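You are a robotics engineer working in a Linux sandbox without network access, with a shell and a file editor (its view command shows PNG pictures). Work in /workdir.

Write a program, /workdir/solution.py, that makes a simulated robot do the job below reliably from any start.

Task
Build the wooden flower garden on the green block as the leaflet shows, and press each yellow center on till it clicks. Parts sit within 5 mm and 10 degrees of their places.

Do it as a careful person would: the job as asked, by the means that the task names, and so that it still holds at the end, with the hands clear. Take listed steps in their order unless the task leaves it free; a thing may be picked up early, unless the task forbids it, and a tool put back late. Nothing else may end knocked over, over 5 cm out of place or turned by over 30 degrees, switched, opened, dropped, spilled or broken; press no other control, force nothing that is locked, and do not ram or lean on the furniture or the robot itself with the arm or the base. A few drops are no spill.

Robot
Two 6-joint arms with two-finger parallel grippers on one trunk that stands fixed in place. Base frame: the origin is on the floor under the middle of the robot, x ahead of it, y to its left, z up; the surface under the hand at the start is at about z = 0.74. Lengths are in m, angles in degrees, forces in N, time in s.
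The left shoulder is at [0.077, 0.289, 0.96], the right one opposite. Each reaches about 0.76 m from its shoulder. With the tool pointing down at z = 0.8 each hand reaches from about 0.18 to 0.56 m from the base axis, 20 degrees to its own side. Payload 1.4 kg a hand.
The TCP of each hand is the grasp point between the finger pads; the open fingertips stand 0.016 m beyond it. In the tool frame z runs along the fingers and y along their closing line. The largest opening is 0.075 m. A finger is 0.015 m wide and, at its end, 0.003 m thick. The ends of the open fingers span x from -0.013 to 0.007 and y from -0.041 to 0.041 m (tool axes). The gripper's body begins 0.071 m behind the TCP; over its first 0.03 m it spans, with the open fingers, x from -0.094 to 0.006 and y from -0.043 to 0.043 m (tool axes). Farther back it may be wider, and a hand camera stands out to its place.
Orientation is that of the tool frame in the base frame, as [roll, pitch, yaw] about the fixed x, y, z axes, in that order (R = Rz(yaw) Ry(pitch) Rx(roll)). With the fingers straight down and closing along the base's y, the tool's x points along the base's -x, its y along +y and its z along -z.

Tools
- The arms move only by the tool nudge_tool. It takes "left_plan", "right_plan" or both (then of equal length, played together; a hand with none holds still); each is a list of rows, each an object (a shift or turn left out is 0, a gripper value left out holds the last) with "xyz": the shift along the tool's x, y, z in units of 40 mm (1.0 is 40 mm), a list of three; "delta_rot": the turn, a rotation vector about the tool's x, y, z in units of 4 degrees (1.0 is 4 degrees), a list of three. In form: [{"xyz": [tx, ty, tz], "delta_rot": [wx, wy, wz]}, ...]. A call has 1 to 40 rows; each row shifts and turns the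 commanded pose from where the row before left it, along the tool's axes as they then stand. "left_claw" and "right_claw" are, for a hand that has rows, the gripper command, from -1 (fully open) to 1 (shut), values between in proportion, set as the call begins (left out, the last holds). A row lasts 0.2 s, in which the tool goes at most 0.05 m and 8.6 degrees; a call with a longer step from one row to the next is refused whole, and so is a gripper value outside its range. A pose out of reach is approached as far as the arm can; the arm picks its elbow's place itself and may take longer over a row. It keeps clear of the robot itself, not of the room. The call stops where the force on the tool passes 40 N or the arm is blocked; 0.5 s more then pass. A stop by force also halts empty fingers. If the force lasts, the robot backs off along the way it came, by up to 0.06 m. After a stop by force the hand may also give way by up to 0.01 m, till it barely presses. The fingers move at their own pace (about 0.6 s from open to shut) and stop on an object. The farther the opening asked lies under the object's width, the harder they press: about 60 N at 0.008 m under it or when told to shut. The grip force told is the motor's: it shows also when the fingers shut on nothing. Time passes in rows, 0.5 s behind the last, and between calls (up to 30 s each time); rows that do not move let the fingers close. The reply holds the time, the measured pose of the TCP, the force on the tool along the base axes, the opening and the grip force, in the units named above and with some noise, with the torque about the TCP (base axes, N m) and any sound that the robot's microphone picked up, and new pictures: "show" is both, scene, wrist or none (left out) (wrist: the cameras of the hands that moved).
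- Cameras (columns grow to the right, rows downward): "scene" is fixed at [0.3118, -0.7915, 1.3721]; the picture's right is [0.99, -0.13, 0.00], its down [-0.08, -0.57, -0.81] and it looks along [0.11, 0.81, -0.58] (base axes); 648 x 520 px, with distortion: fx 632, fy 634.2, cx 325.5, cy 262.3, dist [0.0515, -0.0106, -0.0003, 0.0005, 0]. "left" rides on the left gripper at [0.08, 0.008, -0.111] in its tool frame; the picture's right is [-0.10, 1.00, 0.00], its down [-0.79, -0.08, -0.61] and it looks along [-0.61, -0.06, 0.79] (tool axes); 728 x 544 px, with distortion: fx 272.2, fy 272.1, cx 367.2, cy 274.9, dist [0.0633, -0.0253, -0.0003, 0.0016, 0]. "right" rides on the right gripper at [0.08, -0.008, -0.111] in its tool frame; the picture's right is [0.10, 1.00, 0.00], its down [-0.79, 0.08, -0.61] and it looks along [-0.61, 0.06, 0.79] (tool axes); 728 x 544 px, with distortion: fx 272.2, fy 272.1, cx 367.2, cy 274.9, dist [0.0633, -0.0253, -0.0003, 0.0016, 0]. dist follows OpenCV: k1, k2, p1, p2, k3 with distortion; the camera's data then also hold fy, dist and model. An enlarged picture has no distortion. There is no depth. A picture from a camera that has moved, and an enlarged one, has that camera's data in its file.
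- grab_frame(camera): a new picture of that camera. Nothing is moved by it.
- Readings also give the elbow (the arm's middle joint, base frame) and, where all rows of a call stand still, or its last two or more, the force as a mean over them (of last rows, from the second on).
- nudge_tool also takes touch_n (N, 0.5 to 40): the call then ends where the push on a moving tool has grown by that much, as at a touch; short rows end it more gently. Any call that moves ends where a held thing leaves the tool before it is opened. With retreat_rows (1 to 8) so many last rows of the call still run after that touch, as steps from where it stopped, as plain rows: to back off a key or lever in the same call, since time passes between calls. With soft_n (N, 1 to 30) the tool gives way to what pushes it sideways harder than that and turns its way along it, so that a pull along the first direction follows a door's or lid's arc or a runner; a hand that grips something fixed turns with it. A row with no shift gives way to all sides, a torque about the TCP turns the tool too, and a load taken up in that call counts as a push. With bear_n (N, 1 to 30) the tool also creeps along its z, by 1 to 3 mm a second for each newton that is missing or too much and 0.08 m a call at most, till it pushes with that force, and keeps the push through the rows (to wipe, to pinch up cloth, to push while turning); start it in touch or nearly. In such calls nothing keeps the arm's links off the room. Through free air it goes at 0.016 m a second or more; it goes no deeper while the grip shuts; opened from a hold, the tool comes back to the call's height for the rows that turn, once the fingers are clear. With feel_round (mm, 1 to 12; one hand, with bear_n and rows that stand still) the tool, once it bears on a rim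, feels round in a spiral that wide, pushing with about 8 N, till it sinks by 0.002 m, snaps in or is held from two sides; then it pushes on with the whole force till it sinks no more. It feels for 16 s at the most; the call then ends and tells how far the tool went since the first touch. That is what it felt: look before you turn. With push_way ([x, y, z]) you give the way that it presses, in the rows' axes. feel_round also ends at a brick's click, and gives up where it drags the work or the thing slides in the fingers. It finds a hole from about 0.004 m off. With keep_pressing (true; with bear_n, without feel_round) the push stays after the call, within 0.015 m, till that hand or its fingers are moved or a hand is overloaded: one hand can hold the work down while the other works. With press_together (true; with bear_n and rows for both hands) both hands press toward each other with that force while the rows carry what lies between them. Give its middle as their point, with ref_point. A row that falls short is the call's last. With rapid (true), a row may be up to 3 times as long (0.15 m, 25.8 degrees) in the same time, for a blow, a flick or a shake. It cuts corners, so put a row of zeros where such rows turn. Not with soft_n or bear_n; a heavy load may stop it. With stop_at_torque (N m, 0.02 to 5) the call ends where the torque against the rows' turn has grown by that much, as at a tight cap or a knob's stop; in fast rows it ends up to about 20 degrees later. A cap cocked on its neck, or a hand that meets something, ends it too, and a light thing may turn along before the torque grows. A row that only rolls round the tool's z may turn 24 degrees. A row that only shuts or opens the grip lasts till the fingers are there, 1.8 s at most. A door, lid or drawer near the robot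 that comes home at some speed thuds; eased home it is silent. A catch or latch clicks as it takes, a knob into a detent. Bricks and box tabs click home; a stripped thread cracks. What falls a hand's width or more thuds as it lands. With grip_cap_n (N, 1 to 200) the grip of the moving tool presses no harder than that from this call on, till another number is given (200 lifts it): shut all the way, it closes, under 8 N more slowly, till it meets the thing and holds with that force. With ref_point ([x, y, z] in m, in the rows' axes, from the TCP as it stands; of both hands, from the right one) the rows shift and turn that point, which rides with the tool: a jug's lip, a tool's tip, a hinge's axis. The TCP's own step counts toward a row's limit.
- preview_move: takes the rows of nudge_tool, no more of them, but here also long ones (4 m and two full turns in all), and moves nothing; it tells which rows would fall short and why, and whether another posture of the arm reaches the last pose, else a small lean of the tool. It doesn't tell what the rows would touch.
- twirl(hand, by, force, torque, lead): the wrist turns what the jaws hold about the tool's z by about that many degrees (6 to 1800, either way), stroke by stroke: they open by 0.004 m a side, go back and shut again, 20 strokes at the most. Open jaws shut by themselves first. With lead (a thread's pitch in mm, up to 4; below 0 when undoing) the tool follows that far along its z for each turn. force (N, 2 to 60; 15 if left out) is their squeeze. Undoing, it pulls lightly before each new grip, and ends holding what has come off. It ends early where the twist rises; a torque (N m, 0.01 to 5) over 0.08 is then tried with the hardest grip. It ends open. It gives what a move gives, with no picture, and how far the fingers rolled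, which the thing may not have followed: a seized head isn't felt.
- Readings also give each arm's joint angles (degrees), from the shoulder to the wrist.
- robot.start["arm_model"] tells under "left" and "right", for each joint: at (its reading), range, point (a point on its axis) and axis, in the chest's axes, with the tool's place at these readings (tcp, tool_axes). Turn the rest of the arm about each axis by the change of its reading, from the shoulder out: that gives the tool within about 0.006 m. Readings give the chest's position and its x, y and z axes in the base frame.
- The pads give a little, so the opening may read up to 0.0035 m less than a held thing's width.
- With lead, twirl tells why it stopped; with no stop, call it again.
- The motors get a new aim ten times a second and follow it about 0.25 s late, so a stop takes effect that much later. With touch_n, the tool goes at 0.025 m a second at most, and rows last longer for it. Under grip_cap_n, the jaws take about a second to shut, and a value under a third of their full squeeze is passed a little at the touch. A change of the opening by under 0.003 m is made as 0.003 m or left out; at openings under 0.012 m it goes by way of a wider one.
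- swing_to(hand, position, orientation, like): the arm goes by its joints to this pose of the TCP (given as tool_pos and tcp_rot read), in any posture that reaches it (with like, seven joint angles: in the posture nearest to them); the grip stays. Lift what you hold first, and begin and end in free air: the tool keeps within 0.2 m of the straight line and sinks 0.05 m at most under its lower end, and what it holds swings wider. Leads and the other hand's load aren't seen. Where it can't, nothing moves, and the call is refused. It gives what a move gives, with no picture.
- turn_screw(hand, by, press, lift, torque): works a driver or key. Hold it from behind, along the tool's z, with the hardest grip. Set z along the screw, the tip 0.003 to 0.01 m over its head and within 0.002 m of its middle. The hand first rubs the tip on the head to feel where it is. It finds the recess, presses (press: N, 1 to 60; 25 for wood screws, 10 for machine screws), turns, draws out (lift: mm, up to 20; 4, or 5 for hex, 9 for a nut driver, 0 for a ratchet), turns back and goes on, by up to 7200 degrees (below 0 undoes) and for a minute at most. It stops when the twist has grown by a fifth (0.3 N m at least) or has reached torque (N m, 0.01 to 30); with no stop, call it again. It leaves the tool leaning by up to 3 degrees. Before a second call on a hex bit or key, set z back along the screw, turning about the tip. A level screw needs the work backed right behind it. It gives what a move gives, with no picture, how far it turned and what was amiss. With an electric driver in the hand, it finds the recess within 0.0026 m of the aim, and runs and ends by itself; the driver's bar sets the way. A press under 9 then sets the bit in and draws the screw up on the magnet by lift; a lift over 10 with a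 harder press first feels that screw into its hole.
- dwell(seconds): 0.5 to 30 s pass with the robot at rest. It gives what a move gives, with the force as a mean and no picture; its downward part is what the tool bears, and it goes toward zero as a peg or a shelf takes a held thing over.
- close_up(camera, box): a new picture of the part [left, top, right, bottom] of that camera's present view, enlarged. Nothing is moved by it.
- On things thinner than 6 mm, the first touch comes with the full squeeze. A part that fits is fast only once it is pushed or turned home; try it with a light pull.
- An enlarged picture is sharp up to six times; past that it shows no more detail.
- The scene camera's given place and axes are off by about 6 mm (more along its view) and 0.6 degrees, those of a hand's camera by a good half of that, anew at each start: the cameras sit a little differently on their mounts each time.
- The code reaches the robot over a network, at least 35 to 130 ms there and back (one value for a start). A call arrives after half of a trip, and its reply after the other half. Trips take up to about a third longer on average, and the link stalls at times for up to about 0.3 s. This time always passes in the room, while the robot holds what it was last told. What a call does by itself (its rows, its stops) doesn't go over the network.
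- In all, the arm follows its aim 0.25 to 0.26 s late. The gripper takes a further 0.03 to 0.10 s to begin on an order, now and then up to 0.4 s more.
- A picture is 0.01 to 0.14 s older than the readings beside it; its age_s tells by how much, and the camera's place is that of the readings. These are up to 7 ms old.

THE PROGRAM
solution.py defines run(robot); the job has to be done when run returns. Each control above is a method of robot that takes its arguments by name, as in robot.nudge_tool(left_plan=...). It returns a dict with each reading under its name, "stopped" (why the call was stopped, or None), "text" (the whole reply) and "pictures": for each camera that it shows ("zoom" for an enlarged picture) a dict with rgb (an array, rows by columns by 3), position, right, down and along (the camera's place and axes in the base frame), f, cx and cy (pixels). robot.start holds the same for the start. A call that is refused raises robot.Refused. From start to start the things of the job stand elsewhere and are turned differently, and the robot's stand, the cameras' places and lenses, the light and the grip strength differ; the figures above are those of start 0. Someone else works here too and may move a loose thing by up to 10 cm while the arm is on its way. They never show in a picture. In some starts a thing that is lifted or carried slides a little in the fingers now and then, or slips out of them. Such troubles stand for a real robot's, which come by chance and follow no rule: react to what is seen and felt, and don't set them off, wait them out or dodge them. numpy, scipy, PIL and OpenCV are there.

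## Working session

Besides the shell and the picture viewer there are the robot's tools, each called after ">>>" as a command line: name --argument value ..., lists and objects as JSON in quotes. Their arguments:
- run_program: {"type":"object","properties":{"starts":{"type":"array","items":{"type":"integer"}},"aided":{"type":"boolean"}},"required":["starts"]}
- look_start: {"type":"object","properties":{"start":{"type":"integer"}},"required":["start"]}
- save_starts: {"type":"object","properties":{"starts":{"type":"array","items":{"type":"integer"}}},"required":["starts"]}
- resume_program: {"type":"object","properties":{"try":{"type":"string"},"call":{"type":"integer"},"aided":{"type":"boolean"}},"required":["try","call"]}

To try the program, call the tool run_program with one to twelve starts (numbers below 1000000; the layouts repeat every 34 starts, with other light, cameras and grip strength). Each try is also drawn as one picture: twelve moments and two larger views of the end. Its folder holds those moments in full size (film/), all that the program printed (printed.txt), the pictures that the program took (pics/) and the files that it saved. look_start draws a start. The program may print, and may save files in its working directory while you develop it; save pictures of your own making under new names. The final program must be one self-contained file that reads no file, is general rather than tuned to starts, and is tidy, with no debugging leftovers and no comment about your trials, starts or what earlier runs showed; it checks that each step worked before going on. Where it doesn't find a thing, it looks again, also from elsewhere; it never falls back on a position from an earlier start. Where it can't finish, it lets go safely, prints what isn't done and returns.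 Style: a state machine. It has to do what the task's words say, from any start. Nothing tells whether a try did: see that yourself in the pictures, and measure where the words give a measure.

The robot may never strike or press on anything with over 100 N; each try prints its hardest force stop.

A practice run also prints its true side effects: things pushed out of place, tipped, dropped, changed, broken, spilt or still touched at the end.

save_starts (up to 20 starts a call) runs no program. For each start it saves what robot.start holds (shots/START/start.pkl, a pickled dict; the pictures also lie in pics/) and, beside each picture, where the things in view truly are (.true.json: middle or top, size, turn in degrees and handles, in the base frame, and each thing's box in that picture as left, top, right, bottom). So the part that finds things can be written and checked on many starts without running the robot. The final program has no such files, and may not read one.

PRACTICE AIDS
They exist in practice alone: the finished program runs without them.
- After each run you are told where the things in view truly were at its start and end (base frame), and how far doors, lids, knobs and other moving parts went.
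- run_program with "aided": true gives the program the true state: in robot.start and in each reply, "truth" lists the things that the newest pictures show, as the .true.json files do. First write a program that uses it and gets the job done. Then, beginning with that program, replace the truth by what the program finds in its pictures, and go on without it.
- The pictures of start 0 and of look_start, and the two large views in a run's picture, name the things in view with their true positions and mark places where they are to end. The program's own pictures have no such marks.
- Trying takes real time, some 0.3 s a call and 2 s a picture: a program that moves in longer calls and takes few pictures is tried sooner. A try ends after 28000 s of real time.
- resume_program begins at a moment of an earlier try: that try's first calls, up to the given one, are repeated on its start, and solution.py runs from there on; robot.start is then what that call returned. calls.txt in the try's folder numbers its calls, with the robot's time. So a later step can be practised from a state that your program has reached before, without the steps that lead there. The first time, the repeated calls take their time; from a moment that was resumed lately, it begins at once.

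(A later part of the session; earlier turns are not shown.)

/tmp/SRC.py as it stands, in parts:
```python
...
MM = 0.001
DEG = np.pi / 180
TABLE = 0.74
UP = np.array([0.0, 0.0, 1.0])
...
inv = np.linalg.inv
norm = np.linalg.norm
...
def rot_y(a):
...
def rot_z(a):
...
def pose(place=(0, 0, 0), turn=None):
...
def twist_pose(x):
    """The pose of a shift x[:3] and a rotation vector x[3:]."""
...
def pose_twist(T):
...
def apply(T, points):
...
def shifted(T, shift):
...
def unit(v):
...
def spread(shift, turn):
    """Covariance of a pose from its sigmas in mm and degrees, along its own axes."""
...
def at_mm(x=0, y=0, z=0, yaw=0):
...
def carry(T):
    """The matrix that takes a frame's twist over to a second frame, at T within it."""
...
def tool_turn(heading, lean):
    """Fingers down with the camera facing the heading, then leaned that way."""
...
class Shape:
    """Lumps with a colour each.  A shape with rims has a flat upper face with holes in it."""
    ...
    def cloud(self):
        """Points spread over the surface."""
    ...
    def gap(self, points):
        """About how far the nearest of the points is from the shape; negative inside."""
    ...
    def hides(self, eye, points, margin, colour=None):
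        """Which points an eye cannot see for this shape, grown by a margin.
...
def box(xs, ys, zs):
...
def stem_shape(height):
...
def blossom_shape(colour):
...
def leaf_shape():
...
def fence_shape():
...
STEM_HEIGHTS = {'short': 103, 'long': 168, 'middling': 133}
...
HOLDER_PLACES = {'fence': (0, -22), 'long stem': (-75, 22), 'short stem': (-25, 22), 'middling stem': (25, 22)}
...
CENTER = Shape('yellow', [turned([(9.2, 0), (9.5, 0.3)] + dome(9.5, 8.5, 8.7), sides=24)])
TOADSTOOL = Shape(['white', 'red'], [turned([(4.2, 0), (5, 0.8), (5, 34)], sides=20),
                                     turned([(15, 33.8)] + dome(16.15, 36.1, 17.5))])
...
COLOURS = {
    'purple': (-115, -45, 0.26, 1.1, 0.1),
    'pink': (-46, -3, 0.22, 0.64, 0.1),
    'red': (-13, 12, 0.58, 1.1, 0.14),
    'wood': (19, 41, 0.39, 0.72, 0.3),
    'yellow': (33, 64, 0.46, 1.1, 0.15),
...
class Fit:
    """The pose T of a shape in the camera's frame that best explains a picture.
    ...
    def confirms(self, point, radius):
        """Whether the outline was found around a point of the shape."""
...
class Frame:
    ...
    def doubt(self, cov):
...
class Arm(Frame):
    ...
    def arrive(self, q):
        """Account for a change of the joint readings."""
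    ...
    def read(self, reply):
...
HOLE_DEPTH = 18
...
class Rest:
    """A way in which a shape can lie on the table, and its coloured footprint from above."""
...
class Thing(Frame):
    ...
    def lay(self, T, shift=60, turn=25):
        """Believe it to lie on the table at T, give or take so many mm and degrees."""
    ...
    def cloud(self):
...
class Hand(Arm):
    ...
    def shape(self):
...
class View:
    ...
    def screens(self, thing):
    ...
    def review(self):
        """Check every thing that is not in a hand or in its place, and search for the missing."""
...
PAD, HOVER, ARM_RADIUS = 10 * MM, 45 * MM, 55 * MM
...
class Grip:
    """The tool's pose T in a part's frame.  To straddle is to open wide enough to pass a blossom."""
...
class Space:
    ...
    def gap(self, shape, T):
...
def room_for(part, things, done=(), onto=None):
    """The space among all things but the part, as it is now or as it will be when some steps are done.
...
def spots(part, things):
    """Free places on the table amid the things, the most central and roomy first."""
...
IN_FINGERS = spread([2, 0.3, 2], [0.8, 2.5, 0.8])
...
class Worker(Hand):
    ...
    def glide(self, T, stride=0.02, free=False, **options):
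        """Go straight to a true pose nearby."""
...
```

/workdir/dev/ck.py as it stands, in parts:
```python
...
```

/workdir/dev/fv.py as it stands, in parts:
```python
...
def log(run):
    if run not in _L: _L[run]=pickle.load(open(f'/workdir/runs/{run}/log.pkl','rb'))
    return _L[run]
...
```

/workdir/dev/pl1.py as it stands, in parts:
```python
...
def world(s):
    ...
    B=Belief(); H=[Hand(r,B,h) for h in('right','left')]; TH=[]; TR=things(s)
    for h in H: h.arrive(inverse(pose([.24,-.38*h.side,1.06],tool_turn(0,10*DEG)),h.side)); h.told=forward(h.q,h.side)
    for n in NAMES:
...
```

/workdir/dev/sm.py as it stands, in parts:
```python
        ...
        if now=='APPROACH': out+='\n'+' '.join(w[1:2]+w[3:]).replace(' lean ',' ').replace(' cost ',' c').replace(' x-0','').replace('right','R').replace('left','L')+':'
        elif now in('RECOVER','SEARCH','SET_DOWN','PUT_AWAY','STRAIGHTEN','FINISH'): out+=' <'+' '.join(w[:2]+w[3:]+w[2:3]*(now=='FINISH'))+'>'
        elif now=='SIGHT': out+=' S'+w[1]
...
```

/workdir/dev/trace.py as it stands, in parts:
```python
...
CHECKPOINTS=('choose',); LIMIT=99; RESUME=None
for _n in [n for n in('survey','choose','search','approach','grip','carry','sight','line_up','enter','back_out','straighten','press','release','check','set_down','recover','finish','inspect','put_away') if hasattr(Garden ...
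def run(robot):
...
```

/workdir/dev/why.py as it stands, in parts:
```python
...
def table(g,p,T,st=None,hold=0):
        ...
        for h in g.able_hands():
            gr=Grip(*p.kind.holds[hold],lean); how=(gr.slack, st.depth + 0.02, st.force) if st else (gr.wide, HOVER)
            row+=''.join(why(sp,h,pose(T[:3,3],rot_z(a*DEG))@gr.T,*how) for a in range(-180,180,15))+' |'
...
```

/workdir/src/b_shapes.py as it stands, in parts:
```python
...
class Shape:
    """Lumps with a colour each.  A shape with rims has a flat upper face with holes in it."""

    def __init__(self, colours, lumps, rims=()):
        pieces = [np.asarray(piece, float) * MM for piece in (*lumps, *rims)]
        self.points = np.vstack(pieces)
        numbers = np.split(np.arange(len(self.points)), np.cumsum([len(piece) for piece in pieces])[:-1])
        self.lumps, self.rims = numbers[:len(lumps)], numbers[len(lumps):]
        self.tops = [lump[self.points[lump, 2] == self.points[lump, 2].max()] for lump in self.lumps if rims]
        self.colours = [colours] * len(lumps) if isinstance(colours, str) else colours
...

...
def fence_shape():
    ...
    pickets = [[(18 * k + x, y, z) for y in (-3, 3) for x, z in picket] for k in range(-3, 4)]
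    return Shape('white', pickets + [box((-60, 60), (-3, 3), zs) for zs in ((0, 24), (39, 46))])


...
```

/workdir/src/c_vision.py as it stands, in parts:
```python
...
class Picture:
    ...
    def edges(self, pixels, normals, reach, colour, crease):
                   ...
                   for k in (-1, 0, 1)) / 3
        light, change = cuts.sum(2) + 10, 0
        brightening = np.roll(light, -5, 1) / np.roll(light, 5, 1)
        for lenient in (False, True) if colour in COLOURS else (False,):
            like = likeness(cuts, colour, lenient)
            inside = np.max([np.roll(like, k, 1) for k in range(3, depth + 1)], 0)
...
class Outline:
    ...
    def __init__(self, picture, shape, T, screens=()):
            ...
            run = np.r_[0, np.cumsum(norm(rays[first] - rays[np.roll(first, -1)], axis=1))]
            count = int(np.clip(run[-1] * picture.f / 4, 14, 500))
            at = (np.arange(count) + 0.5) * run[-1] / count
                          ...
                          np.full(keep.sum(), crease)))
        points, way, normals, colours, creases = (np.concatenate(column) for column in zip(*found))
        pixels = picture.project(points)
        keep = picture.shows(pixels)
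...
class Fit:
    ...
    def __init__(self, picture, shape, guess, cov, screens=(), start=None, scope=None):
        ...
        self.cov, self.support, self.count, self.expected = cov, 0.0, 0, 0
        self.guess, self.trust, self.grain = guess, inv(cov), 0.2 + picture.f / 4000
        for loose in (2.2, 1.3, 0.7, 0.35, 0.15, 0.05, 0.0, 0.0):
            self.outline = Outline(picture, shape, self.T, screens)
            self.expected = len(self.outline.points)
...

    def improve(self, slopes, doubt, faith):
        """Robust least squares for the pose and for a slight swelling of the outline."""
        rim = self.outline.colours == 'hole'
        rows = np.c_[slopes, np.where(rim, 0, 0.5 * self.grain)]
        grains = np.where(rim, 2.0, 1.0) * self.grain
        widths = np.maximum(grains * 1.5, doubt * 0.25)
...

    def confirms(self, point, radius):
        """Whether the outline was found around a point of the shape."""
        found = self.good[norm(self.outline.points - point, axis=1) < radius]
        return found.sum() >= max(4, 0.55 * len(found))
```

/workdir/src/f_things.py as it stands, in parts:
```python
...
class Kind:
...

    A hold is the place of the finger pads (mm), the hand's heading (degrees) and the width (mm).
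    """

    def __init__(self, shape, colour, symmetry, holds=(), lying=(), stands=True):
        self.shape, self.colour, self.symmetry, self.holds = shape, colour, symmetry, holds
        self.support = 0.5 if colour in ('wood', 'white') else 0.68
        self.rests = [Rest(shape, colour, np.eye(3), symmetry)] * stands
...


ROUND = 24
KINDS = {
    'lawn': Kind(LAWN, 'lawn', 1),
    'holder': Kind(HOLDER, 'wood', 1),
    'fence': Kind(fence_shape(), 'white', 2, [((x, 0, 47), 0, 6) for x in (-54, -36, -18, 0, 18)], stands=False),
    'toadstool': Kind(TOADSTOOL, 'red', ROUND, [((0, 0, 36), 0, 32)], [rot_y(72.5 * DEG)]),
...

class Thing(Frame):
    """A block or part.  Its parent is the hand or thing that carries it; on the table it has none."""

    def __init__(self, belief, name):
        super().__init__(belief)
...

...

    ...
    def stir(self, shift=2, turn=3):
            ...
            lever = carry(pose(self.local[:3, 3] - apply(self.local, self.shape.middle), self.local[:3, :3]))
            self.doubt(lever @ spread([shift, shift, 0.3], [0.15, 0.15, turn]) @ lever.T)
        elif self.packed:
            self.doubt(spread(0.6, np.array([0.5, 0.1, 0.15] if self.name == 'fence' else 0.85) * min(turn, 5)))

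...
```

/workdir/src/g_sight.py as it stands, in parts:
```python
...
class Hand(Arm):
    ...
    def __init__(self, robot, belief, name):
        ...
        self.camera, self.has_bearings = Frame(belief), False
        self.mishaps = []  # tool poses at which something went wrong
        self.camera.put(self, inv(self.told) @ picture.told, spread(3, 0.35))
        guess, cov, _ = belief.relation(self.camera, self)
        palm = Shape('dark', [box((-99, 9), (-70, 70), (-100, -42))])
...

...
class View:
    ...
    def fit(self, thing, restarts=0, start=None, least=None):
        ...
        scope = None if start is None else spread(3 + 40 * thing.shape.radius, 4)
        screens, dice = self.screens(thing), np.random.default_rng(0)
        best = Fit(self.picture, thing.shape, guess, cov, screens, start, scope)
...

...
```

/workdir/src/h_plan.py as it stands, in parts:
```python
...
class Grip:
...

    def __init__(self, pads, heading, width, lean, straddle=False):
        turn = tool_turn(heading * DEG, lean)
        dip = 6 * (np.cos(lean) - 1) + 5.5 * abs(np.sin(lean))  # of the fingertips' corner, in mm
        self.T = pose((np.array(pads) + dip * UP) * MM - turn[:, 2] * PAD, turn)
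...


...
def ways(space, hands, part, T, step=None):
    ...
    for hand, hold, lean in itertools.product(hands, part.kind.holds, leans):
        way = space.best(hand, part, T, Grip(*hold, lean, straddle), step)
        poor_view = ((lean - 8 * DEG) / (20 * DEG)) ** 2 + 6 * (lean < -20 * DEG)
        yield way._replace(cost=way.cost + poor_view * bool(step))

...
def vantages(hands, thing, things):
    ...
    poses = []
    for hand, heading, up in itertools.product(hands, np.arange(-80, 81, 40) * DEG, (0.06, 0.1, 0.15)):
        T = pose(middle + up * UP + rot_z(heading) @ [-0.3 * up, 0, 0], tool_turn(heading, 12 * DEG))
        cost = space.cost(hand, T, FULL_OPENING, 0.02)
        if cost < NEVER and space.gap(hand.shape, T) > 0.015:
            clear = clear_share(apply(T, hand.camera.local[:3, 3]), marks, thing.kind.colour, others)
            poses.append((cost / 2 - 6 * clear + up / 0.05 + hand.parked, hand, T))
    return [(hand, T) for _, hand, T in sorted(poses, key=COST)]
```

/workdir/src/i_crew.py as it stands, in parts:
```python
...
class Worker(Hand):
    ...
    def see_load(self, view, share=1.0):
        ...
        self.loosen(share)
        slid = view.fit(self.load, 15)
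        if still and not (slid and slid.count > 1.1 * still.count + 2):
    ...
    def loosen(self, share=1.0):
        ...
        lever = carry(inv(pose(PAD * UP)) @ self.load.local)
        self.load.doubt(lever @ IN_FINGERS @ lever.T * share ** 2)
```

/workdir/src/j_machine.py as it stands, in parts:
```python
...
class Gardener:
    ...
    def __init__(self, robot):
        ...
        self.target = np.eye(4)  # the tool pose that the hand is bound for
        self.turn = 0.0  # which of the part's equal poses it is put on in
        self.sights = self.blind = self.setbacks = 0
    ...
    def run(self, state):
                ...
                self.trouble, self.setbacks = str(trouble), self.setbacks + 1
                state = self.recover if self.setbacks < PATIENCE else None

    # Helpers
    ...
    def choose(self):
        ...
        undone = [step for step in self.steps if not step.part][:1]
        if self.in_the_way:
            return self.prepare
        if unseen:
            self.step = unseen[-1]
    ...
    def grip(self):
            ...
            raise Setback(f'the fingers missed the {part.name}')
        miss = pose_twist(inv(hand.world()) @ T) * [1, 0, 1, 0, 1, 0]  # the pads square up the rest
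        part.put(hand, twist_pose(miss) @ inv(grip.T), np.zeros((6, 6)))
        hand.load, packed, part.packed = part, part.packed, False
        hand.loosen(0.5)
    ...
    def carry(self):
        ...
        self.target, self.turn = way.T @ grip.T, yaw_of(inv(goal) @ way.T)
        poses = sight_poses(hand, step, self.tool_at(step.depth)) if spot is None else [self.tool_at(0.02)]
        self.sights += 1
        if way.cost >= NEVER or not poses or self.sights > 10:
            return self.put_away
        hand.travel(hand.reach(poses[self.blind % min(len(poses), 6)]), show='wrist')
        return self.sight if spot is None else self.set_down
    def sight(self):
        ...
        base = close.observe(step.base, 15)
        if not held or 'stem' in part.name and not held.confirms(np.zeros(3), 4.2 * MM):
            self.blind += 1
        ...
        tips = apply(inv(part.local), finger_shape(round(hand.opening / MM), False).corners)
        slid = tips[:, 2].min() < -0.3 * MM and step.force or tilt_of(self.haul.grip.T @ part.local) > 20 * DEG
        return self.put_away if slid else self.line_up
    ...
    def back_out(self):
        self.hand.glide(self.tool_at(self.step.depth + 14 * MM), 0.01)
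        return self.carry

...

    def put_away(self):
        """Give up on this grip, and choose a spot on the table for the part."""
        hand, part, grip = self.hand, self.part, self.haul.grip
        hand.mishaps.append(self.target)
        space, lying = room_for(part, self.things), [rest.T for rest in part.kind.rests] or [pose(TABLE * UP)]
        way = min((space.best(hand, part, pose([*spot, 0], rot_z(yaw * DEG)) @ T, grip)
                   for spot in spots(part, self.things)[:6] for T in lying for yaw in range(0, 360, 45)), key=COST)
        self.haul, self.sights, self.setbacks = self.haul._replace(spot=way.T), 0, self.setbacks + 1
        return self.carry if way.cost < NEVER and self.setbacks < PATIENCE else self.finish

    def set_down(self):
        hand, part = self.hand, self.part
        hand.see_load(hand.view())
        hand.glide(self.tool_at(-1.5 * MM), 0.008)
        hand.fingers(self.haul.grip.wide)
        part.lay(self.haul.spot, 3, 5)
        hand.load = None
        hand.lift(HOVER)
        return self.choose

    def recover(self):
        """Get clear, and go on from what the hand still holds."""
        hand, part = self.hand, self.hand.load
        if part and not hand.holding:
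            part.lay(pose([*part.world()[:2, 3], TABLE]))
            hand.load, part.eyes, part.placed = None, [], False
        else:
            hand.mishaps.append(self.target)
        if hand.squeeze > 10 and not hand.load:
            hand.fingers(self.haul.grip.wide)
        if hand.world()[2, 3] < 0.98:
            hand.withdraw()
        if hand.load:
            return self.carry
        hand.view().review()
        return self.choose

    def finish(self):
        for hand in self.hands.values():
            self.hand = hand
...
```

View /workdir/dev/t1.png

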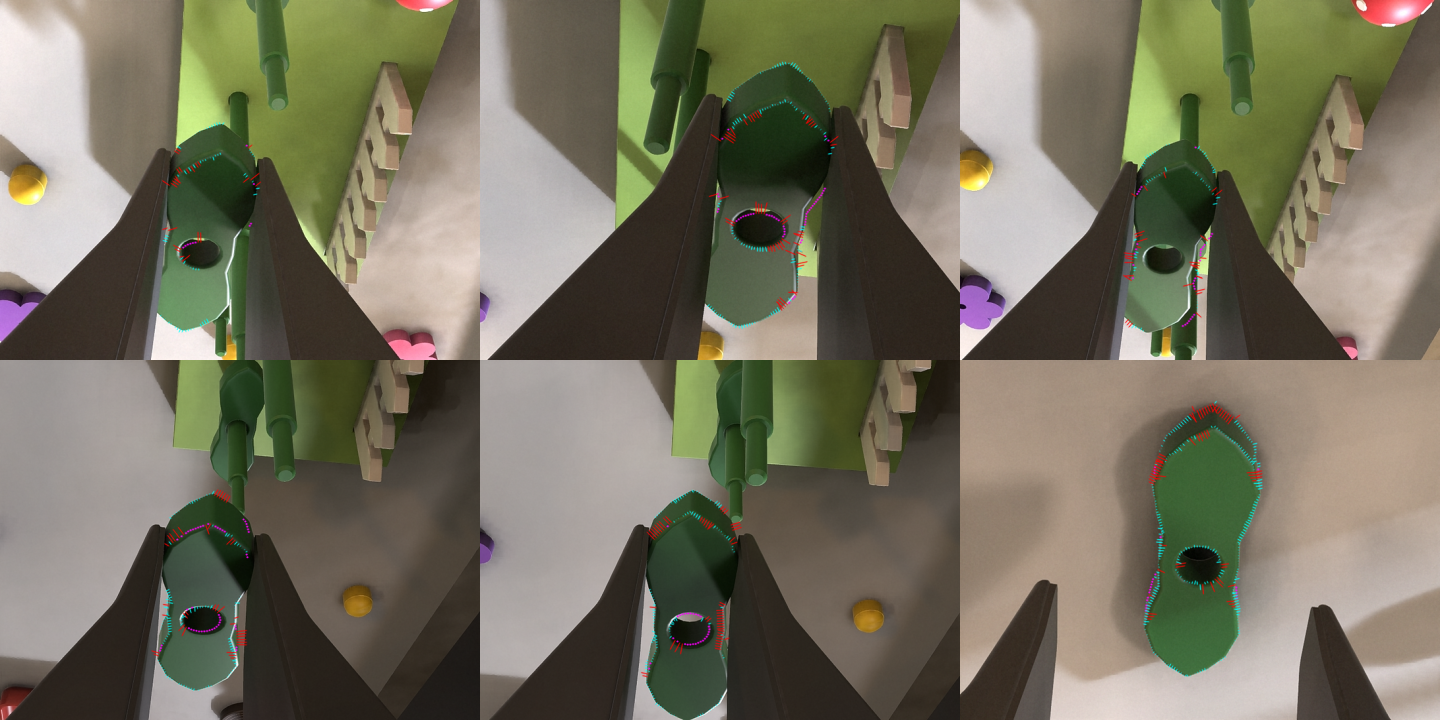

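```bash
cd /workdir; python3 - <<'E'
from dev.ed import *
sub(B,'''    """Lumps with a colour each.  A shape with rims has a flat upper face with holes in it."""

    def __init__(self, colours, lumps, rims=()):
''','''    """Lumps with a colour each.

    A shape with rims has a flat upper face with holes in it.  Ridges are points on edges that run along y.
    """

    def __init__(self, colours, lumps, rims=(), ridges=()):
        self.ridges = np.reshape(ridges, (-1, 3)) * MM
''')
sub(B,'''    return Shape('white', pickets + [box((-60, 60), (-3, 3), zs) for zs in ((0, 24), (39, 46))])
''','''    tops = [(18 * k + x, z) for k in range(-3, 4) for x, z in picket[2:]] + [(-60, 0), (60, 0)]
    return Shape('white', pickets + [box((-60, 60), (-3, 3), (0, 24)), box((-59, 59), (-2, 2), (39, 46))],
                 ridges=[(x, y, z) for x, z in tops for y in np.linspace(-2, 2, 6)])
''')
sub(C,'''        light, change = cuts.sum(2) + 10, 0
''','''        light, change = cuts.sum(2) + 10, colour == 'ridge'
''')
sub(C,'''        for lenient in (False, True) if colour in COLOURS else (False,):
''','''        for lenient in (False, True)[:(colour != 'ridge') + (colour in COLOURS)]:
''')
sub(C,'''        points, way, normals, colours, creases = (np.concatenate(column) for column in zip(*found))
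''','''        if len(shape.ridges):
            points = apply(T, shape.ridges[~shape.hides(inv(T)[:3, 3], shape.ridges, -0.2 * MM)])
            way = np.tile(T[:3, 1], (len(points), 1))
            found.append((points, way, unit(np.cross(points, way)), np.full(len(points), 'ridge', object),
                          np.ones(len(points), bool)))
        points, way, normals, colours, creases = (np.concatenate(column) for column in zip(*found))
''')
sub(C,'''        rim = self.outline.colours == 'hole'
''','''        rim = np.isin(self.outline.colours, ('hole', 'ridge'))
''')
sub(F,'''    A hold is the place of the finger pads (mm), the hand's heading (degrees) and the width (mm).
    """

    def __init__(self, shape, colour, symmetry, holds=(), lying=(), stands=True):
        self.shape, self.colour, self.symmetry, self.holds = shape, colour, symmetry, holds
''','''    The swivel is how many degrees a part may turn about that axis between the pads.
    """

    def __init__(self, shape, colour, symmetry, holds=(), lying=(), stands=True, swivel=0):
        self.shape, self.colour, self.symmetry, self.holds, self.swivel = shape, colour, symmetry, holds, swivel
''')
sub(F,'''ROUND = 24
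''','''# The place of the finger pads (mm), the hand's heading (degrees), the width (mm), and how much of the part is hidden.
Hold = collections.namedtuple('Hold', 'pads heading width cost', defaults=[0])

ROUND = 24
''')
cut(F,"    'fence': Kind(","}\n\n\nclass Thing","""    'fence': Kind(fence_shape(), 'white', 2, [Hold((x, 0, 47), 0, 6, (x - 9) ** 2 / 900) for x in range(-54, 19, 18)],
                  stands=False),
    'toadstool': Kind(TOADSTOOL, 'red', ROUND, [Hold((0, 0, 36), 0, 32)], [rot_y(72.5 * DEG), rot_y(95 * DEG)]),
    'leaf': Kind(leaf_shape(), 'green', 2, [Hold((0, 0, 8), 90, 60), Hold((17, 0, 8), 0, 20),
                                            Hold((-17, 0, 8), 0, 20, 2)], swivel=6),
    'center': Kind(CENTER, 'yellow', ROUND, [Hold((0, 0, 9), 0, 19)]),
    **{name + ' stem': Kind(stem_shape(height), 'green', ROUND, [Hold((0, 0, height - 36), 0, 8)], stands=False)
       for name, height in STEM_HEIGHTS.items()},
    **{colour + ' blossom': Kind(blossom_shape(colour), colour, 6, [Hold((0, 0, 8), 90, 55)], swivel=3)
       for colour in ('pink', 'purple', 'red')},
""")
sub(F,'''            self.doubt(lever @ spread([shift, shift, 0.3], [0.15, 0.15, turn]) @ lever.T)
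''','''            rock = 0.15 if self.upright else 1.5
            self.doubt(lever @ spread([shift, shift, 0.3], [rock, rock, turn]) @ lever.T)
''')
sub(H,'''    def __init__(self, pads, heading, width, lean, straddle=False):
        turn = tool_turn(heading * DEG, lean)
''','''    def __init__(self, hold, lean, straddle=False):
        pads, heading, width, self.cost = hold
        turn = tool_turn(heading * DEG, lean)
''')
sub(H,"Grip(*hold, lean, straddle)","Grip(hold, lean, straddle)")
sub(H,"way.cost + poor_view * bool(step)","way.cost + (poor_view + hold.cost) * bool(step)")
sub(H,"pads, heading, width, self.cost = hold","pads, heading, width, _ = hold")
sub(I,'''        self.load.doubt(lever @ IN_FINGERS @ lever.T * share ** 2)''','''        swivel = carry(pose(-apply(inv(self.load.local), PAD * UP)))[:, 5] * self.load.kind.swivel * DEG
        self.load.doubt((lever @ IN_FINGERS @ lever.T + np.outer(swivel, swivel)) * share ** 2)''')
E
sed -n 1,12p dev/ed.py; sed -n '/^KINDS/,/^}/p' src/f_things.py; sed -i 's/Grip(\*p.kind.holds\[hold\],lean)/Grip(p.kind.holds[hold],lean)/' dev/why.py
cat > dev/ft.py <<'E'
# recovery of perturbed in-hand fits: python3 dev/ft.py name RUN:N ...
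from fv import *
name=sys.argv[1]; rng=np.random.default_rng(1)
def best_of(P,sh,guess,cov,screens,restarts):
    dice=np.random.default_rng(0); best=Fit(P,sh,guess,cov,screens)
    for a in range(restarts):
        if best.support>.96: break
        if a%3!=1 or best.support<.25: around,scatter,scope=guess,cov*(a>0),cov/6
        else: around,scatter,scope=best.T,best.cov*100,best.cov*400
        best=max(best,Fit(P,sh,guess,cov,screens,around@twist_pose(dice.multivariate_normal(np.zeros(6),scatter)),scope),key=lambda f:f.count)
    return best
for a in sys.argv[2:]:
    run,n=a.split(':'); n=int(n); fs=[f for f in log(run)[n]['extra']['fits'] if f['name']==name]; P=pic('/workdir/runs/'+run,log(run)[n]); sh=KINDS[name].shape
    G=fs[0]['guess']; S=scr(fs[0]); c0,c1=fs[0]['prior'],fs[1]['prior']
    f0=best_of(P,sh,G,c0,S,3); f1=best_of(P,sh,G,c1,S,15)
    print(a,'still %.2f %d'%(f0.support,f0.count),vec(inv(G)@f0.T)[[0,2,4]],'slid %.2f %d'%(f1.support,f1.count),vec(inv(G)@f1.T)[[0,2,4]],'sig',sig(f1.cov)[[0,2,4]])
    out=[]
    for k in range(5):
        G2=f0.T@twist_pose(rng.multivariate_normal(np.zeros(6),c1-c0+np.eye(6)*1e-12)*1.5); a0=best_of(P,sh,G2,c0,S,3); b=best_of(P,sh,G2,c1,S,15)
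        out.append('%s->%s %d/%d'%(vec(inv(f0.T)@G2)[[0,2,4]].round().astype(int),vec(inv(f0.T)@b.T)[[0,2,4]].round().astype(int),a0.count,b.count))
    print('   ',' | '.join(out).replace('  ',' '))
E
export OMP_NUM_THREADS=1; grep -h "fence f[3-9]" runs/019_start{3,4,6,8,10,11}/trace.txt | awk '{print $1}' | tr '\n' ' ' | cut -c1-200; for r in 019_start10:19 019_start3:19 019_start8:19 019_start6:21 020_start1:21 020_start7:23; do python3 dev/ft.py fence $r & done; wait
```

```text
def sub(f,a,b,n=1):
    s=open(f).read(); assert s.count(a)>=1,(f,a); open(f,'w').write(s.replace(a,b) if n==0 else s.replace(a,b,n))
def cut(f,a,b,new):
    s=open(f).read(); i=s.index(a); j=s.index(b,i) if b else len(s); open(f,'w').write(s[:i]+new+s[j:])
A,B,C,D,E,F,G,H,I,J=['/workdir/src/'+n+'.py' for n in 'a_geometry b_shapes c_vision d_belief e_arm f_things g_sight h_plan i_crew j_machine'.split()]
KINDS = {
    'lawn': Kind(LAWN, 'lawn', 1),
    'holder': Kind(HOLDER, 'wood', 1),
    'fence': Kind(fence_shape(), 'white', 2, [Hold((x, 0, 47), 0, 6, (x - 9) ** 2 / 900) for x in range(-54, 19, 18)],
                  stands=False),
    'toadstool': Kind(TOADSTOOL, 'red', ROUND, [Hold((0, 0, 36), 0, 32)], [rot_y(72.5 * DEG), rot_y(95 * DEG)]),
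    'leaf': Kind(leaf_shape(), 'green', 2, [Hold((0, 0, 8), 90, 60), Hold((17, 0, 8), 0, 20),
                                            Hold((-17, 0, 8), 0, 20, 2)], swivel=6),
    'center': Kind(CENTER, 'yellow', ROUND, [Hold((0, 0, 9), 0, 19)]),
    **{name + ' stem': Kind(stem_shape(height), 'green', ROUND, [Hold((0, 0, height - 36), 0, 8)], stands=False)
       for name, height in STEM_HEIGHTS.items()},
    **{colour + ' blossom': Kind(blossom_shape(colour), colour, 6, [Hold((0, 0, 8), 90, 55)], swivel=3)
       for colour in ('pink', 'purple', 'red')},
}
#13 #19 #19 #25 #31 #13 #19 #19 #23 #35 #13 #21 #21 #25 #39 #591 #13 #19 #19 #19 #25 #41 #41 #13 #19 #19 #19 #25 #54 #54 #60 #89 #89 #95 #124 #124 #130 #159 #159 #165 #194 #194 #200 #229 #229 #235 #26
019_start8:19 still 0.67 152 [ 3.91 -1.82 -2.90] slid 0.99 253 [ 6.06 -6.22 -7.71] sig [ 0.20  0.18  0.17]
    [-2 5 1]->[ 2 -4 -5] 143/252 | [ 1 -1 -2]->[ 2 -5 -5] 163/254 | [ 2 -3 -3]->[ 2 -5 -5] 251/250 | [-1 1 -3]->[ 2 -4 -5] 253/254 | [ 9 -2 -10]->[ 2 -5 -5] 138/251
020_start7:23 still 0.87 68 [ 0.20 -0.11 -0.46] slid 0.86 67 [ 0.63 -0.69 -0.63] sig [ 1.09  2.13  1.78]
    [-2 3 1]->[-2 3 1] 69/69 | [ 2 1 -2]->[ 3 0 -2] 64/72 | [ 4 2 -3]->[ 1 -2 0] 66/66 | [ 4 6 -3]->[-1 2 -1] 52/67 | [ 8 11 -10]->[ 1 2 -4] 26/73
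019_start6:21 still 0.95 249 [-0.47 -0.06 -0.17] slid 0.96 250 [-0.48 -0.05 -0.17] sig [ 0.09  0.19  0.09]
    [-2 5 1]->[ 0 0 0] 253/253 | [ 1 -1 -2]->[ 0 0 0] 251/250 | [ 2 -2 -3]->[ 0 0 0] 252/250 | [-1 1 -3]->[ 0 0 0] 190/254 | [ 8 -1 -10]->[ 3 0 -2] 184/212
020_start1:21 still 0.89 234 [-0.05  0.53 -0.25] slid 0.89 232 [-0.05  0.62 -0.28] sig [ 0.08  0.29  0.11]
    [-5 -2 1]->[-5 -7 -1] 226/233 | [ 2 0 -2]->[ 0 0 0] 238/233 | [ 3 1 -3]->[ 0 0 0] 238/233 | [-1 0 -3]->[ 0 0 0] 154/233 | [ 7 -4 -10]->[ 0 0 0] 56/231
019_start3:19 still 0.89 318 [-1.18  0.24  1.06] slid 0.89 316 [-1.20  0.23  1.07] sig [ 0.11  0.22  0.13]
    [-5 -2 1]->[ 0 0 0] 242/316 | [ 2 0 -2]->[ 0 0 0] 309/316 | [ 3 1 -3]->[ 0 0 0] 312/319 | [-1 0 -3]->[-4 7 -2] 244/257 | [ 7 -4 -10]->[ 1 0 -2] 210/317
019_start10:19 still 0.67 230 [ 0.76 -0.15 -0.25] slid 0.68 258 [ 0.77 -0.16 -0.28] sig [ 0.14  0.42  0.17]
    [-5 -2 1]->[-16  2 10] 295/337 | [ 2 0 -2]->[ 0 0 0] 231/237 | [ 3 1 -3]->[ 4 -1 -2] 267/271 | [-1 0 -3]->[-1 8 -4] 279/306 | [ 8 -4 -10]->[-1 7 -4] 254/306
```

```bash
cd /workdir; cat > dev/t.py <<'E'
from fv import *
ims=[]
for run,n in (('019_start10',19),('020_start10',21)):
    fs=[f for f in log(run)[n]['extra']['fits'] if f['name']=='fence']; P=pic('/workdir/runs/'+run,log(run)[n]); sh=KINDS['fence'].shape
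    G=fs[0]['guess']; S=scr(fs[0]); print(sig(fs[0]['prior']))
    for extra in (0,1.5):
        L=carry(at_mm(z=-47)); f=Fit(P,sh,G,fs[0]['prior']+L@spread(0,[extra,0,0])@L.T,S); print(run,extra,'%.2f %d'%(f.support,f.count),vec(inv(G)@f.T))
        px=f.outline.pixels.mean(0); ims.append(draw(P,fits=[f],scale=2,crop=(px[0]-90,0,px[0]+90,544))[:,:360])
cv2.imwrite('dev/t1.png',np.hstack(ims))
E
export OMP_NUM_THREADS=1; rm -f dev/t1.png; python3 dev/t.py
```

```text
[ 1.51  0.50  1.17  0.43  1.28  0.48]
019_start10 0 0.67 230 [ 0.76 -0.36 -0.15  0.07 -0.25  0.14]
019_start10 1.5 0.68 231 [ 0.76 -0.36 -0.14  0.07 -0.25  0.13]
[ 1.50  0.48  1.18  0.43  1.28  0.48]
020_start10 0 0.76 267 [-0.22 -0.32  0.99  0.12 -0.28  0.06]
020_start10 1.5 0.76 267 [-0.22 -0.31  0.99  0.12 -0.29  0.05]
```

View /workdir/dev/t1.png

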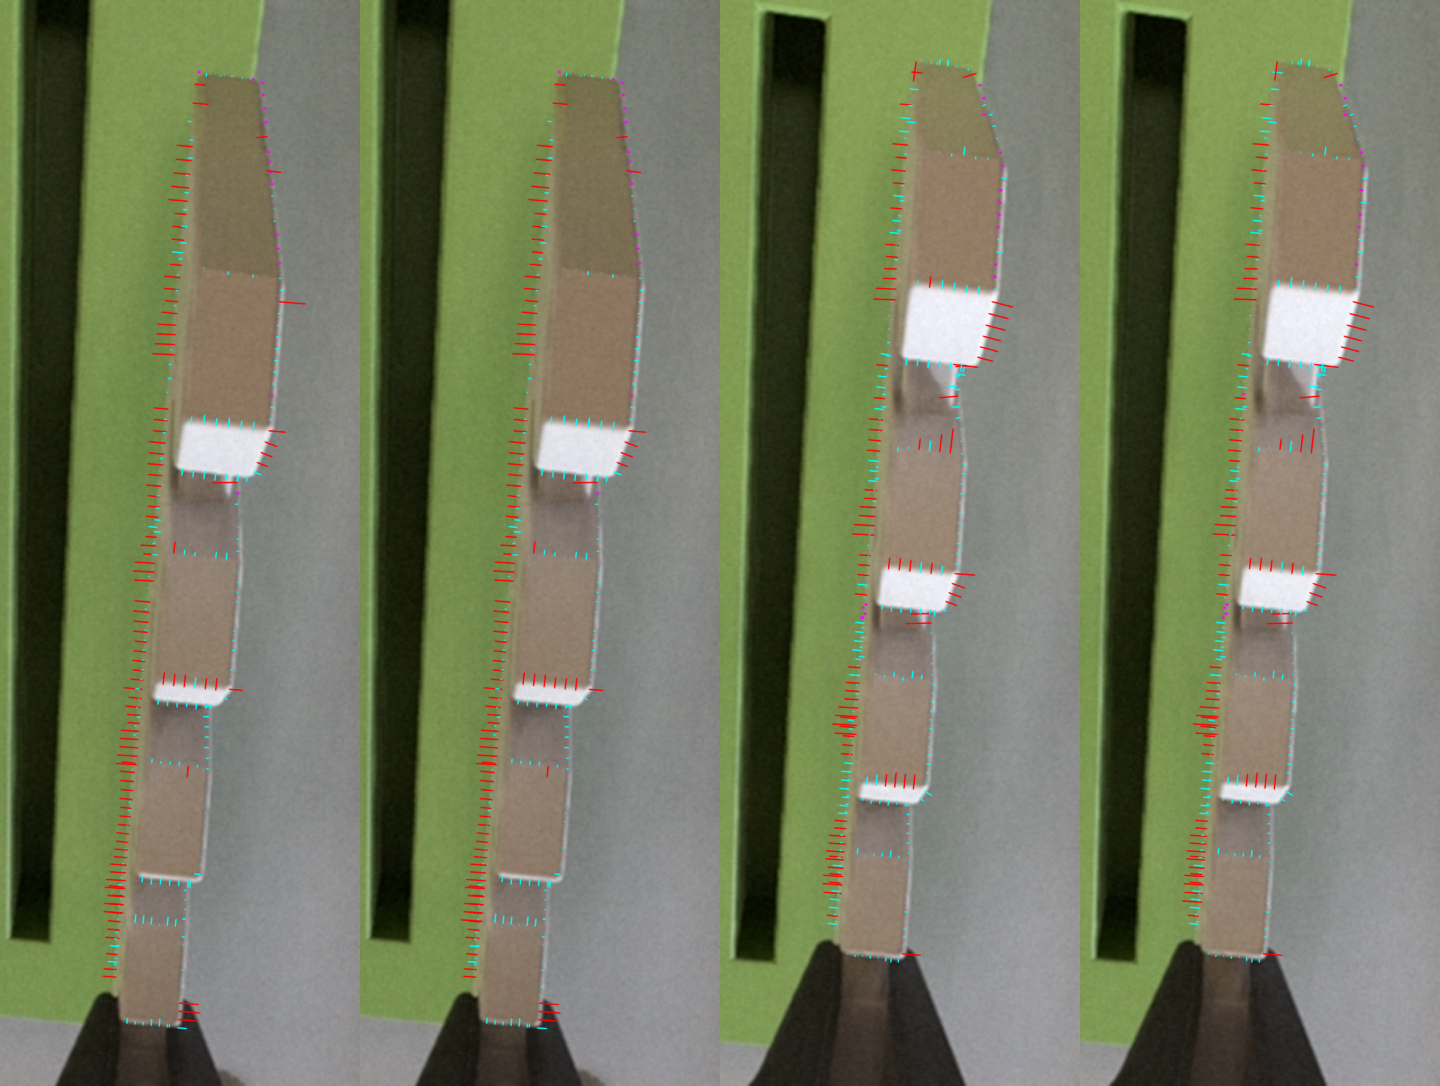

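```bash
cd /workdir; python3 - <<'E'
from dev.ed import *
sub(C,"count = int(np.clip(run[-1] * picture.f / 4, 14, 500))","count = int(np.clip(run[-1] * picture.f / (12 if len(shape.ridges) else 4), 14, 500))")
sub(C,"grains = np.where(rim, 2.0, 1.0) * self.grain","grains = np.where(rim | self.bevelled, 2.0, 1.0) * self.grain")
sub(C,"        self.guess, self.trust, self.grain = guess, inv(cov), 0.2 + picture.f / 4000\n","        self.guess, self.trust, self.grain = guess, inv(cov), 0.2 + picture.f / 4000\n        self.bevelled = len(shape.ridges) > 0\n")
E
export OMP_NUM_THREADS=1; for r in 019_start10:19 020_start10:21 019_start3:19 019_start6:21 020_start1:21 019_start4:19 019_start11:19 019_start1:19; do python3 dev/ft.py fence $r 2>&1 | tail -2 & done; wait
```

```text
                                                         ~~^^^
IndexError: list index out of range
                                                         ~~^^^
IndexError: list index out of range
019_start4:19 still 1.00 132 [-0.62  0.43 -0.34] slid 1.00 132 [-0.63  0.46 -0.35] sig [ 0.10  0.16  0.09]
    [-2 5 1]->[ 0 0 0] 132/132 | [ 1 -1 -2]->[ 0 0 0] 132/132 | [ 2 -3 -3]->[ 0 0 0] 132/132 | [-1 1 -3]->[ 0 0 0] 132/132 | [ 8 -2 -10]->[ 0 0 0] 32/132
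020_start1:21 still 0.99 131 [-0.04  0.64 -0.28] slid 0.99 130 [-0.04  0.68 -0.29] sig [ 0.10  0.21  0.11]
    [-5 -2 1]->[ 0 0 0] 101/130 | [ 2 0 -2]->[ 0 0 0] 133/131 | [ 3 1 -3]->[ 0 0 0] 133/131 | [-1 0 -3]->[ 2 -5 -8] 88/110 | [ 7 -4 -10]->[ 0 0 0] 57/130
019_start6:21 still 0.98 123 [-0.49  0.04 -0.20] slid 0.98 123 [-0.50  0.06 -0.21] sig [ 0.10  0.18  0.09]
    [-2 5 1]->[ 0 0 0] 123/123 | [ 1 -1 -2]->[ 0 0 0] 123/123 | [ 2 -2 -3]->[ 0 0 0] 104/123 | [-1 1 -3]->[ 0 0 0] 124/123 | [ 8 -1 -10]->[ 0 0 0] 56/134
020_start10:21 still 0.98 162 [-0.21  1.04 -0.34] slid 0.98 162 [-0.22  1.07 -0.34] sig [ 0.10  0.17  0.10]
    [-5 -2 1]->[ 0 0 0] 109/161 | [ 2 0 -2]->[ 0 0 0] 160/161 | [ 3 1 -3]->[ 0 0 0] 160/160 | [-1 0 -3]->[ 0 6 -5] 127/143 | [ 8 -4 -10]->[ 7  0 -13] 90/123
019_start3:19 still 0.98 156 [-0.34  0.44  0.15] slid 0.99 157 [-0.30  0.45  0.10] sig [ 0.33  0.17  0.35]
    [-5 -2 1]->[ 0 0 0] 117/156 | [ 2 0 -2]->[ 0 0 0] 156/158 | [ 3 1 -3]->[ 0 0 0] 158/158 | [-1 0 -3]->[-9 5 3] 114/122 | [ 7 -4 -10]->[ 10 -10 -14] 95/118
019_start10:19 still 0.97 150 [ 1.74 -0.17 -1.03] slid 0.96 151 [ 0.79 -0.18 -0.28] sig [ 0.11  0.19  0.10]
    [-5 -2 1]->[-1 0 1] 125/149 | [ 2 0 -2]->[-1 0 1] 147/149 | [ 3 1 -3]->[-1 0 1] 149/149 | [-1 0 -3]->[-1 0 1] 141/151 | [ 8 -4 -10]->[ 0 -1 -5] 141/139
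```

```bash
cd /workdir; python3 - <<'E'
from dev.ed import *
sub(B,"+ [(-60, 0), (60, 0)]\n","+ [(-60, 0), (60, 0)] * 3\n")
sub(C,'''    def confirms(self, point, radius):
        """Whether the outline was found around a point of the shape."""
        found = self.good[norm(self.outline.points - point, axis=1) < radius]
''','''    def confirms(self, points, radius):
        """Whether the outline was found around some points of the shape, as far as they are in sight."""
        found = self.good[norm(self.outline.points[:, None] - points, axis=2).min(1) < radius]
''')
sub(F,'''    The swivel is how many degrees a part may turn about that axis between the pads.
    """

    def __init__(self, shape, colour, symmetry, holds=(), lying=(), stands=True, swivel=0):
        self.shape, self.colour, self.symmetry, self.holds, self.swivel = shape, colour, symmetry, holds, swivel
        self.support = 0.5 if colour in ('wood', 'white') else 0.68
        self.rests = [Rest(shape, colour, np.eye(3), symmetry)] * stands
''','''    The swivel is how many degrees a part may turn about that axis between the pads.
    A part with feet (mm) stands only in a hole, and its feet have to be seen before it goes in.
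    """

    def __init__(self, shape, colour, symmetry, holds=(), lying=(), feet=(), swivel=0):
        self.shape, self.colour, self.symmetry, self.holds, self.swivel = shape, colour, symmetry, holds, swivel
        self.support, self.feet = 0.5 if colour == 'wood' else 0.68, np.array(feet) * MM
        self.rests = [Rest(shape, colour, np.eye(3), symmetry)] * (not feet)
''')
sub(F,"                  stands=False),","                  feet=[(-60, 0, 0), (60, 0, 0)]),")
sub(F,"0, 8)], stands=False)","0, 8)], feet=[(0, 0, 0)])")
sub(J,"if not held or 'stem' in part.name and not held.confirms(np.zeros(3), 4.2 * MM):","if not held or len(part.kind.feet) and not held.confirms(part.kind.feet, 4.2 * MM):")
sub(G,"screens, dice = self.screens(thing), np.random.default_rng(0)","screens, dice = self.screens(thing), self.hand.dice")
sub(G,"        self.mishaps = []  # tool poses at which something went wrong\n","        self.mishaps = []  # tool poses at which something went wrong\n        self.dice = np.random.default_rng(0)\n")
sub(I,"slid = view.fit(self.load, 15)","slid = view.fit(self.load, 18, least=0.85 if self.load.name == 'fence' else None)")
sub(J,'''        self.hand.glide(self.tool_at(self.step.depth + 14 * MM), 0.01)
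''','''        """Lift the part clear, to measure everything afresh from another side."""
        self.hand.glide(self.tool_at(self.step.depth + 14 * MM), 0.01)
        self.hand.loosen(0.4)
        self.blind += 1
''')
sub(J,"slid = tips[:, 2].min() < -0.3 * MM and step.force","slid = tips[:, 2].min() < -1.0 * MM and step.force")
sub(J,'''        miss = pose_twist(inv(hand.world()) @ T) * [1, 0, 1, 0, 1, 0]  # the pads square up the rest
''','''        miss = pose_twist(inv(hand.world()) @ T) * [1, 0, 1, 0, 1, 0]  # the pads square up the rest
        self.origin = part.world()
''')
sub(J,'''        self.turn = 0.0  #''','''        self.origin = np.eye(4)  # where the held part was picked up
        self.turn = 0.0  #''')
sub(J,"else [self.tool_at(0.02)]","else [self.tool_at(0.03)]")
cut(J,"    def put_away(self):","    def recover(self):",'''    def put_away(self):
        """Give up on this grip, and choose a place for the part: where it came from, or else a free spot."""
        hand, part, space = self.hand, self.part, room_for(self.part, self.things)
        hand.mishaps.append(self.target)
        places = [pose([*spot, 0], rot_z(yaw * DEG)) @ rest.T for rest in part.kind.rests
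                  for spot in spots(part, self.things) for yaw in range(0, 360 // rest.symmetry, 45)]
        options = (space.best(hand, part, T, self.haul.grip) for T in [self.origin] + places)
        way = next((way for way in options if way.cost < 12 and space.gap(part.shape, way.T) > -HOLE_DEPTH * MM), None)
        self.haul = self.haul._replace(spot=way.T if way else self.origin)
        self.sights, self.setbacks = 0, self.setbacks + 1
        return self.carry if way else self.let_go

    def set_down(self):
        """Put the part on its spot."""
        hand, part, spot = self.hand, self.part, self.haul.spot
        view = hand.view()
        view.review()
        hand.see_load(hand.close_up(view, apply(part.world(), part.shape.corners)))
        hand.settle(self.tool_at(0.021), self.tool_at(0.03))
        hand.glide(self.tool_at(-1.5 * MM), 0.006)
        hand.fingers(self.haul.grip.wide)
        part.lay(spot, 3, 5)
        hand.load = None
        if part.name in HOLDER_PLACES and part.upright:
            part.eyes, part.packed = [], True
        hand.lift(HOVER)
        return self.choose

    def let_go(self):
        """With nowhere to put the part, lower it onto whatever is below and open the fingers."""
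        hand, part = self.hand, self.hand.load
        drop = part.cloud()[:, 2].min() - TABLE
        hand.send([shifted(hand.aim, -down * UP) for down in np.arange(0.005, drop + 0.006, 0.005)], touch_n=8)
        hand.fingers(self.haul.grip.wide)
        hand.load, part.eyes, part.placed = None, [], False
        hand.withdraw()
        return self.choose

''')
sub(J,'''            return self.put_away
        hand.travel''','''            return self.put_away if spot is None else self.let_go
        hand.travel''')
sub(J,'''                state = self.recover if self.setbacks < PATIENCE else None
''','''                state = self.recover if self.setbacks < PATIENCE + 6 else None
''')
sub(J,'''        if hand.load:
            return self.carry
        hand.view''','''        if hand.load:
            return self.carry if self.setbacks < PATIENCE else self.let_go
        hand.view''')
sub(J,'''        if self.in_the_way:
            return self.prepare
''','''        if self.setbacks >= PATIENCE:
            return self.finish
        if self.in_the_way:
            return self.prepare
''')
sub(H,'''    for hand, heading, up in itertools.product(hands, np.arange(-80, 81, 40) * DEG, (0.06, 0.1, 0.15)):
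        T = pose(middle + up * UP + rot_z(heading) @ [-0.3 * up, 0, 0], tool_turn(heading, 12 * DEG))
''','''    for hand, heading, up, back in itertools.product(hands, np.arange(-80, 81, 40) * DEG, (0.06, 0.1, 0.15), (1, -1)):
        T = pose(middle + up * UP + rot_z(heading) @ [-0.3 * up * back, 0, 0], tool_turn(heading, 12 * DEG * back))
''')
sub(H,"poses.append((cost / 2 - 6 * clear + up / 0.05 + hand.parked, hand, T))","poses.append((cost / 2 - 6 * clear + up / 0.05 + hand.parked - back, hand, T))")
E
sed -i "s/'inspect','put_away')/'inspect','put_away','let_go')/" dev/trace.py; sed -i "s/'PUT_AWAY','STRAIGHTEN'/'PUT_AWAY','LET_GO','STRAIGHTEN'/" dev/sm.py
python3 - <<'E'
s=open('/workdir/dev/pl1.py').read()
s=s.replace("    for h in H: h.arrive(","    for h in H: h.errors[18]=float(os.environ.get('DX',0))*MM\n    for h in H: h.arrive(")
open('/workdir/dev/pl1.py','w').write(s)
E
export OMP_NUM_THREADS=1; nproc; for k in 0 1 2 3; do DX=10 python3 dev/pl1.py $(seq $k 4 33) > /tmp/pl_$k.txt 2>&1 & done; wait; cat /tmp/pl_?.txt | sort -n
```

```text
1
0 50s leL29:6>
1 39s feR0:9 toR-34:13 leR-34:15>
2 39s 
3 43s 
4 31s ceR15:1001
5 31s leL15:6> leR35:6
6 34s 
7 29s reL35:5>
8 37s leR41:6 leL41:8
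9 37s leL-26:7>
10 35s leL29:6
11 46s ceL-26:7> ceR15:1001
12 28s 
13 33s leL22:5>
14 37s 
15 49s ceR-17:6 ceR22:6
16 40s leL35:7> ceL35:5>
17 36s 
18 35s [ceR:7]
19 33s 
20 30s 
21 39s 
22 39s leR-26:13 piL29:12> piR-17:8
23 31s 
24 75s feR29:14 leR-17:10> ceR-17:7 ceR-26:12>
25 33s feR0:1003 leR0:1001
26 41s leL22:5> reL35:5>
27 45s ceR-26:9> ceR-17:11
28 27s 
29 47s piL22:6>
30 37s ceR15:1001
31 33s leR29:6 leL-17:8
32 18s puL-26:12> ceR-17:7
33 30s [ceR:11] leR-17:9>
```

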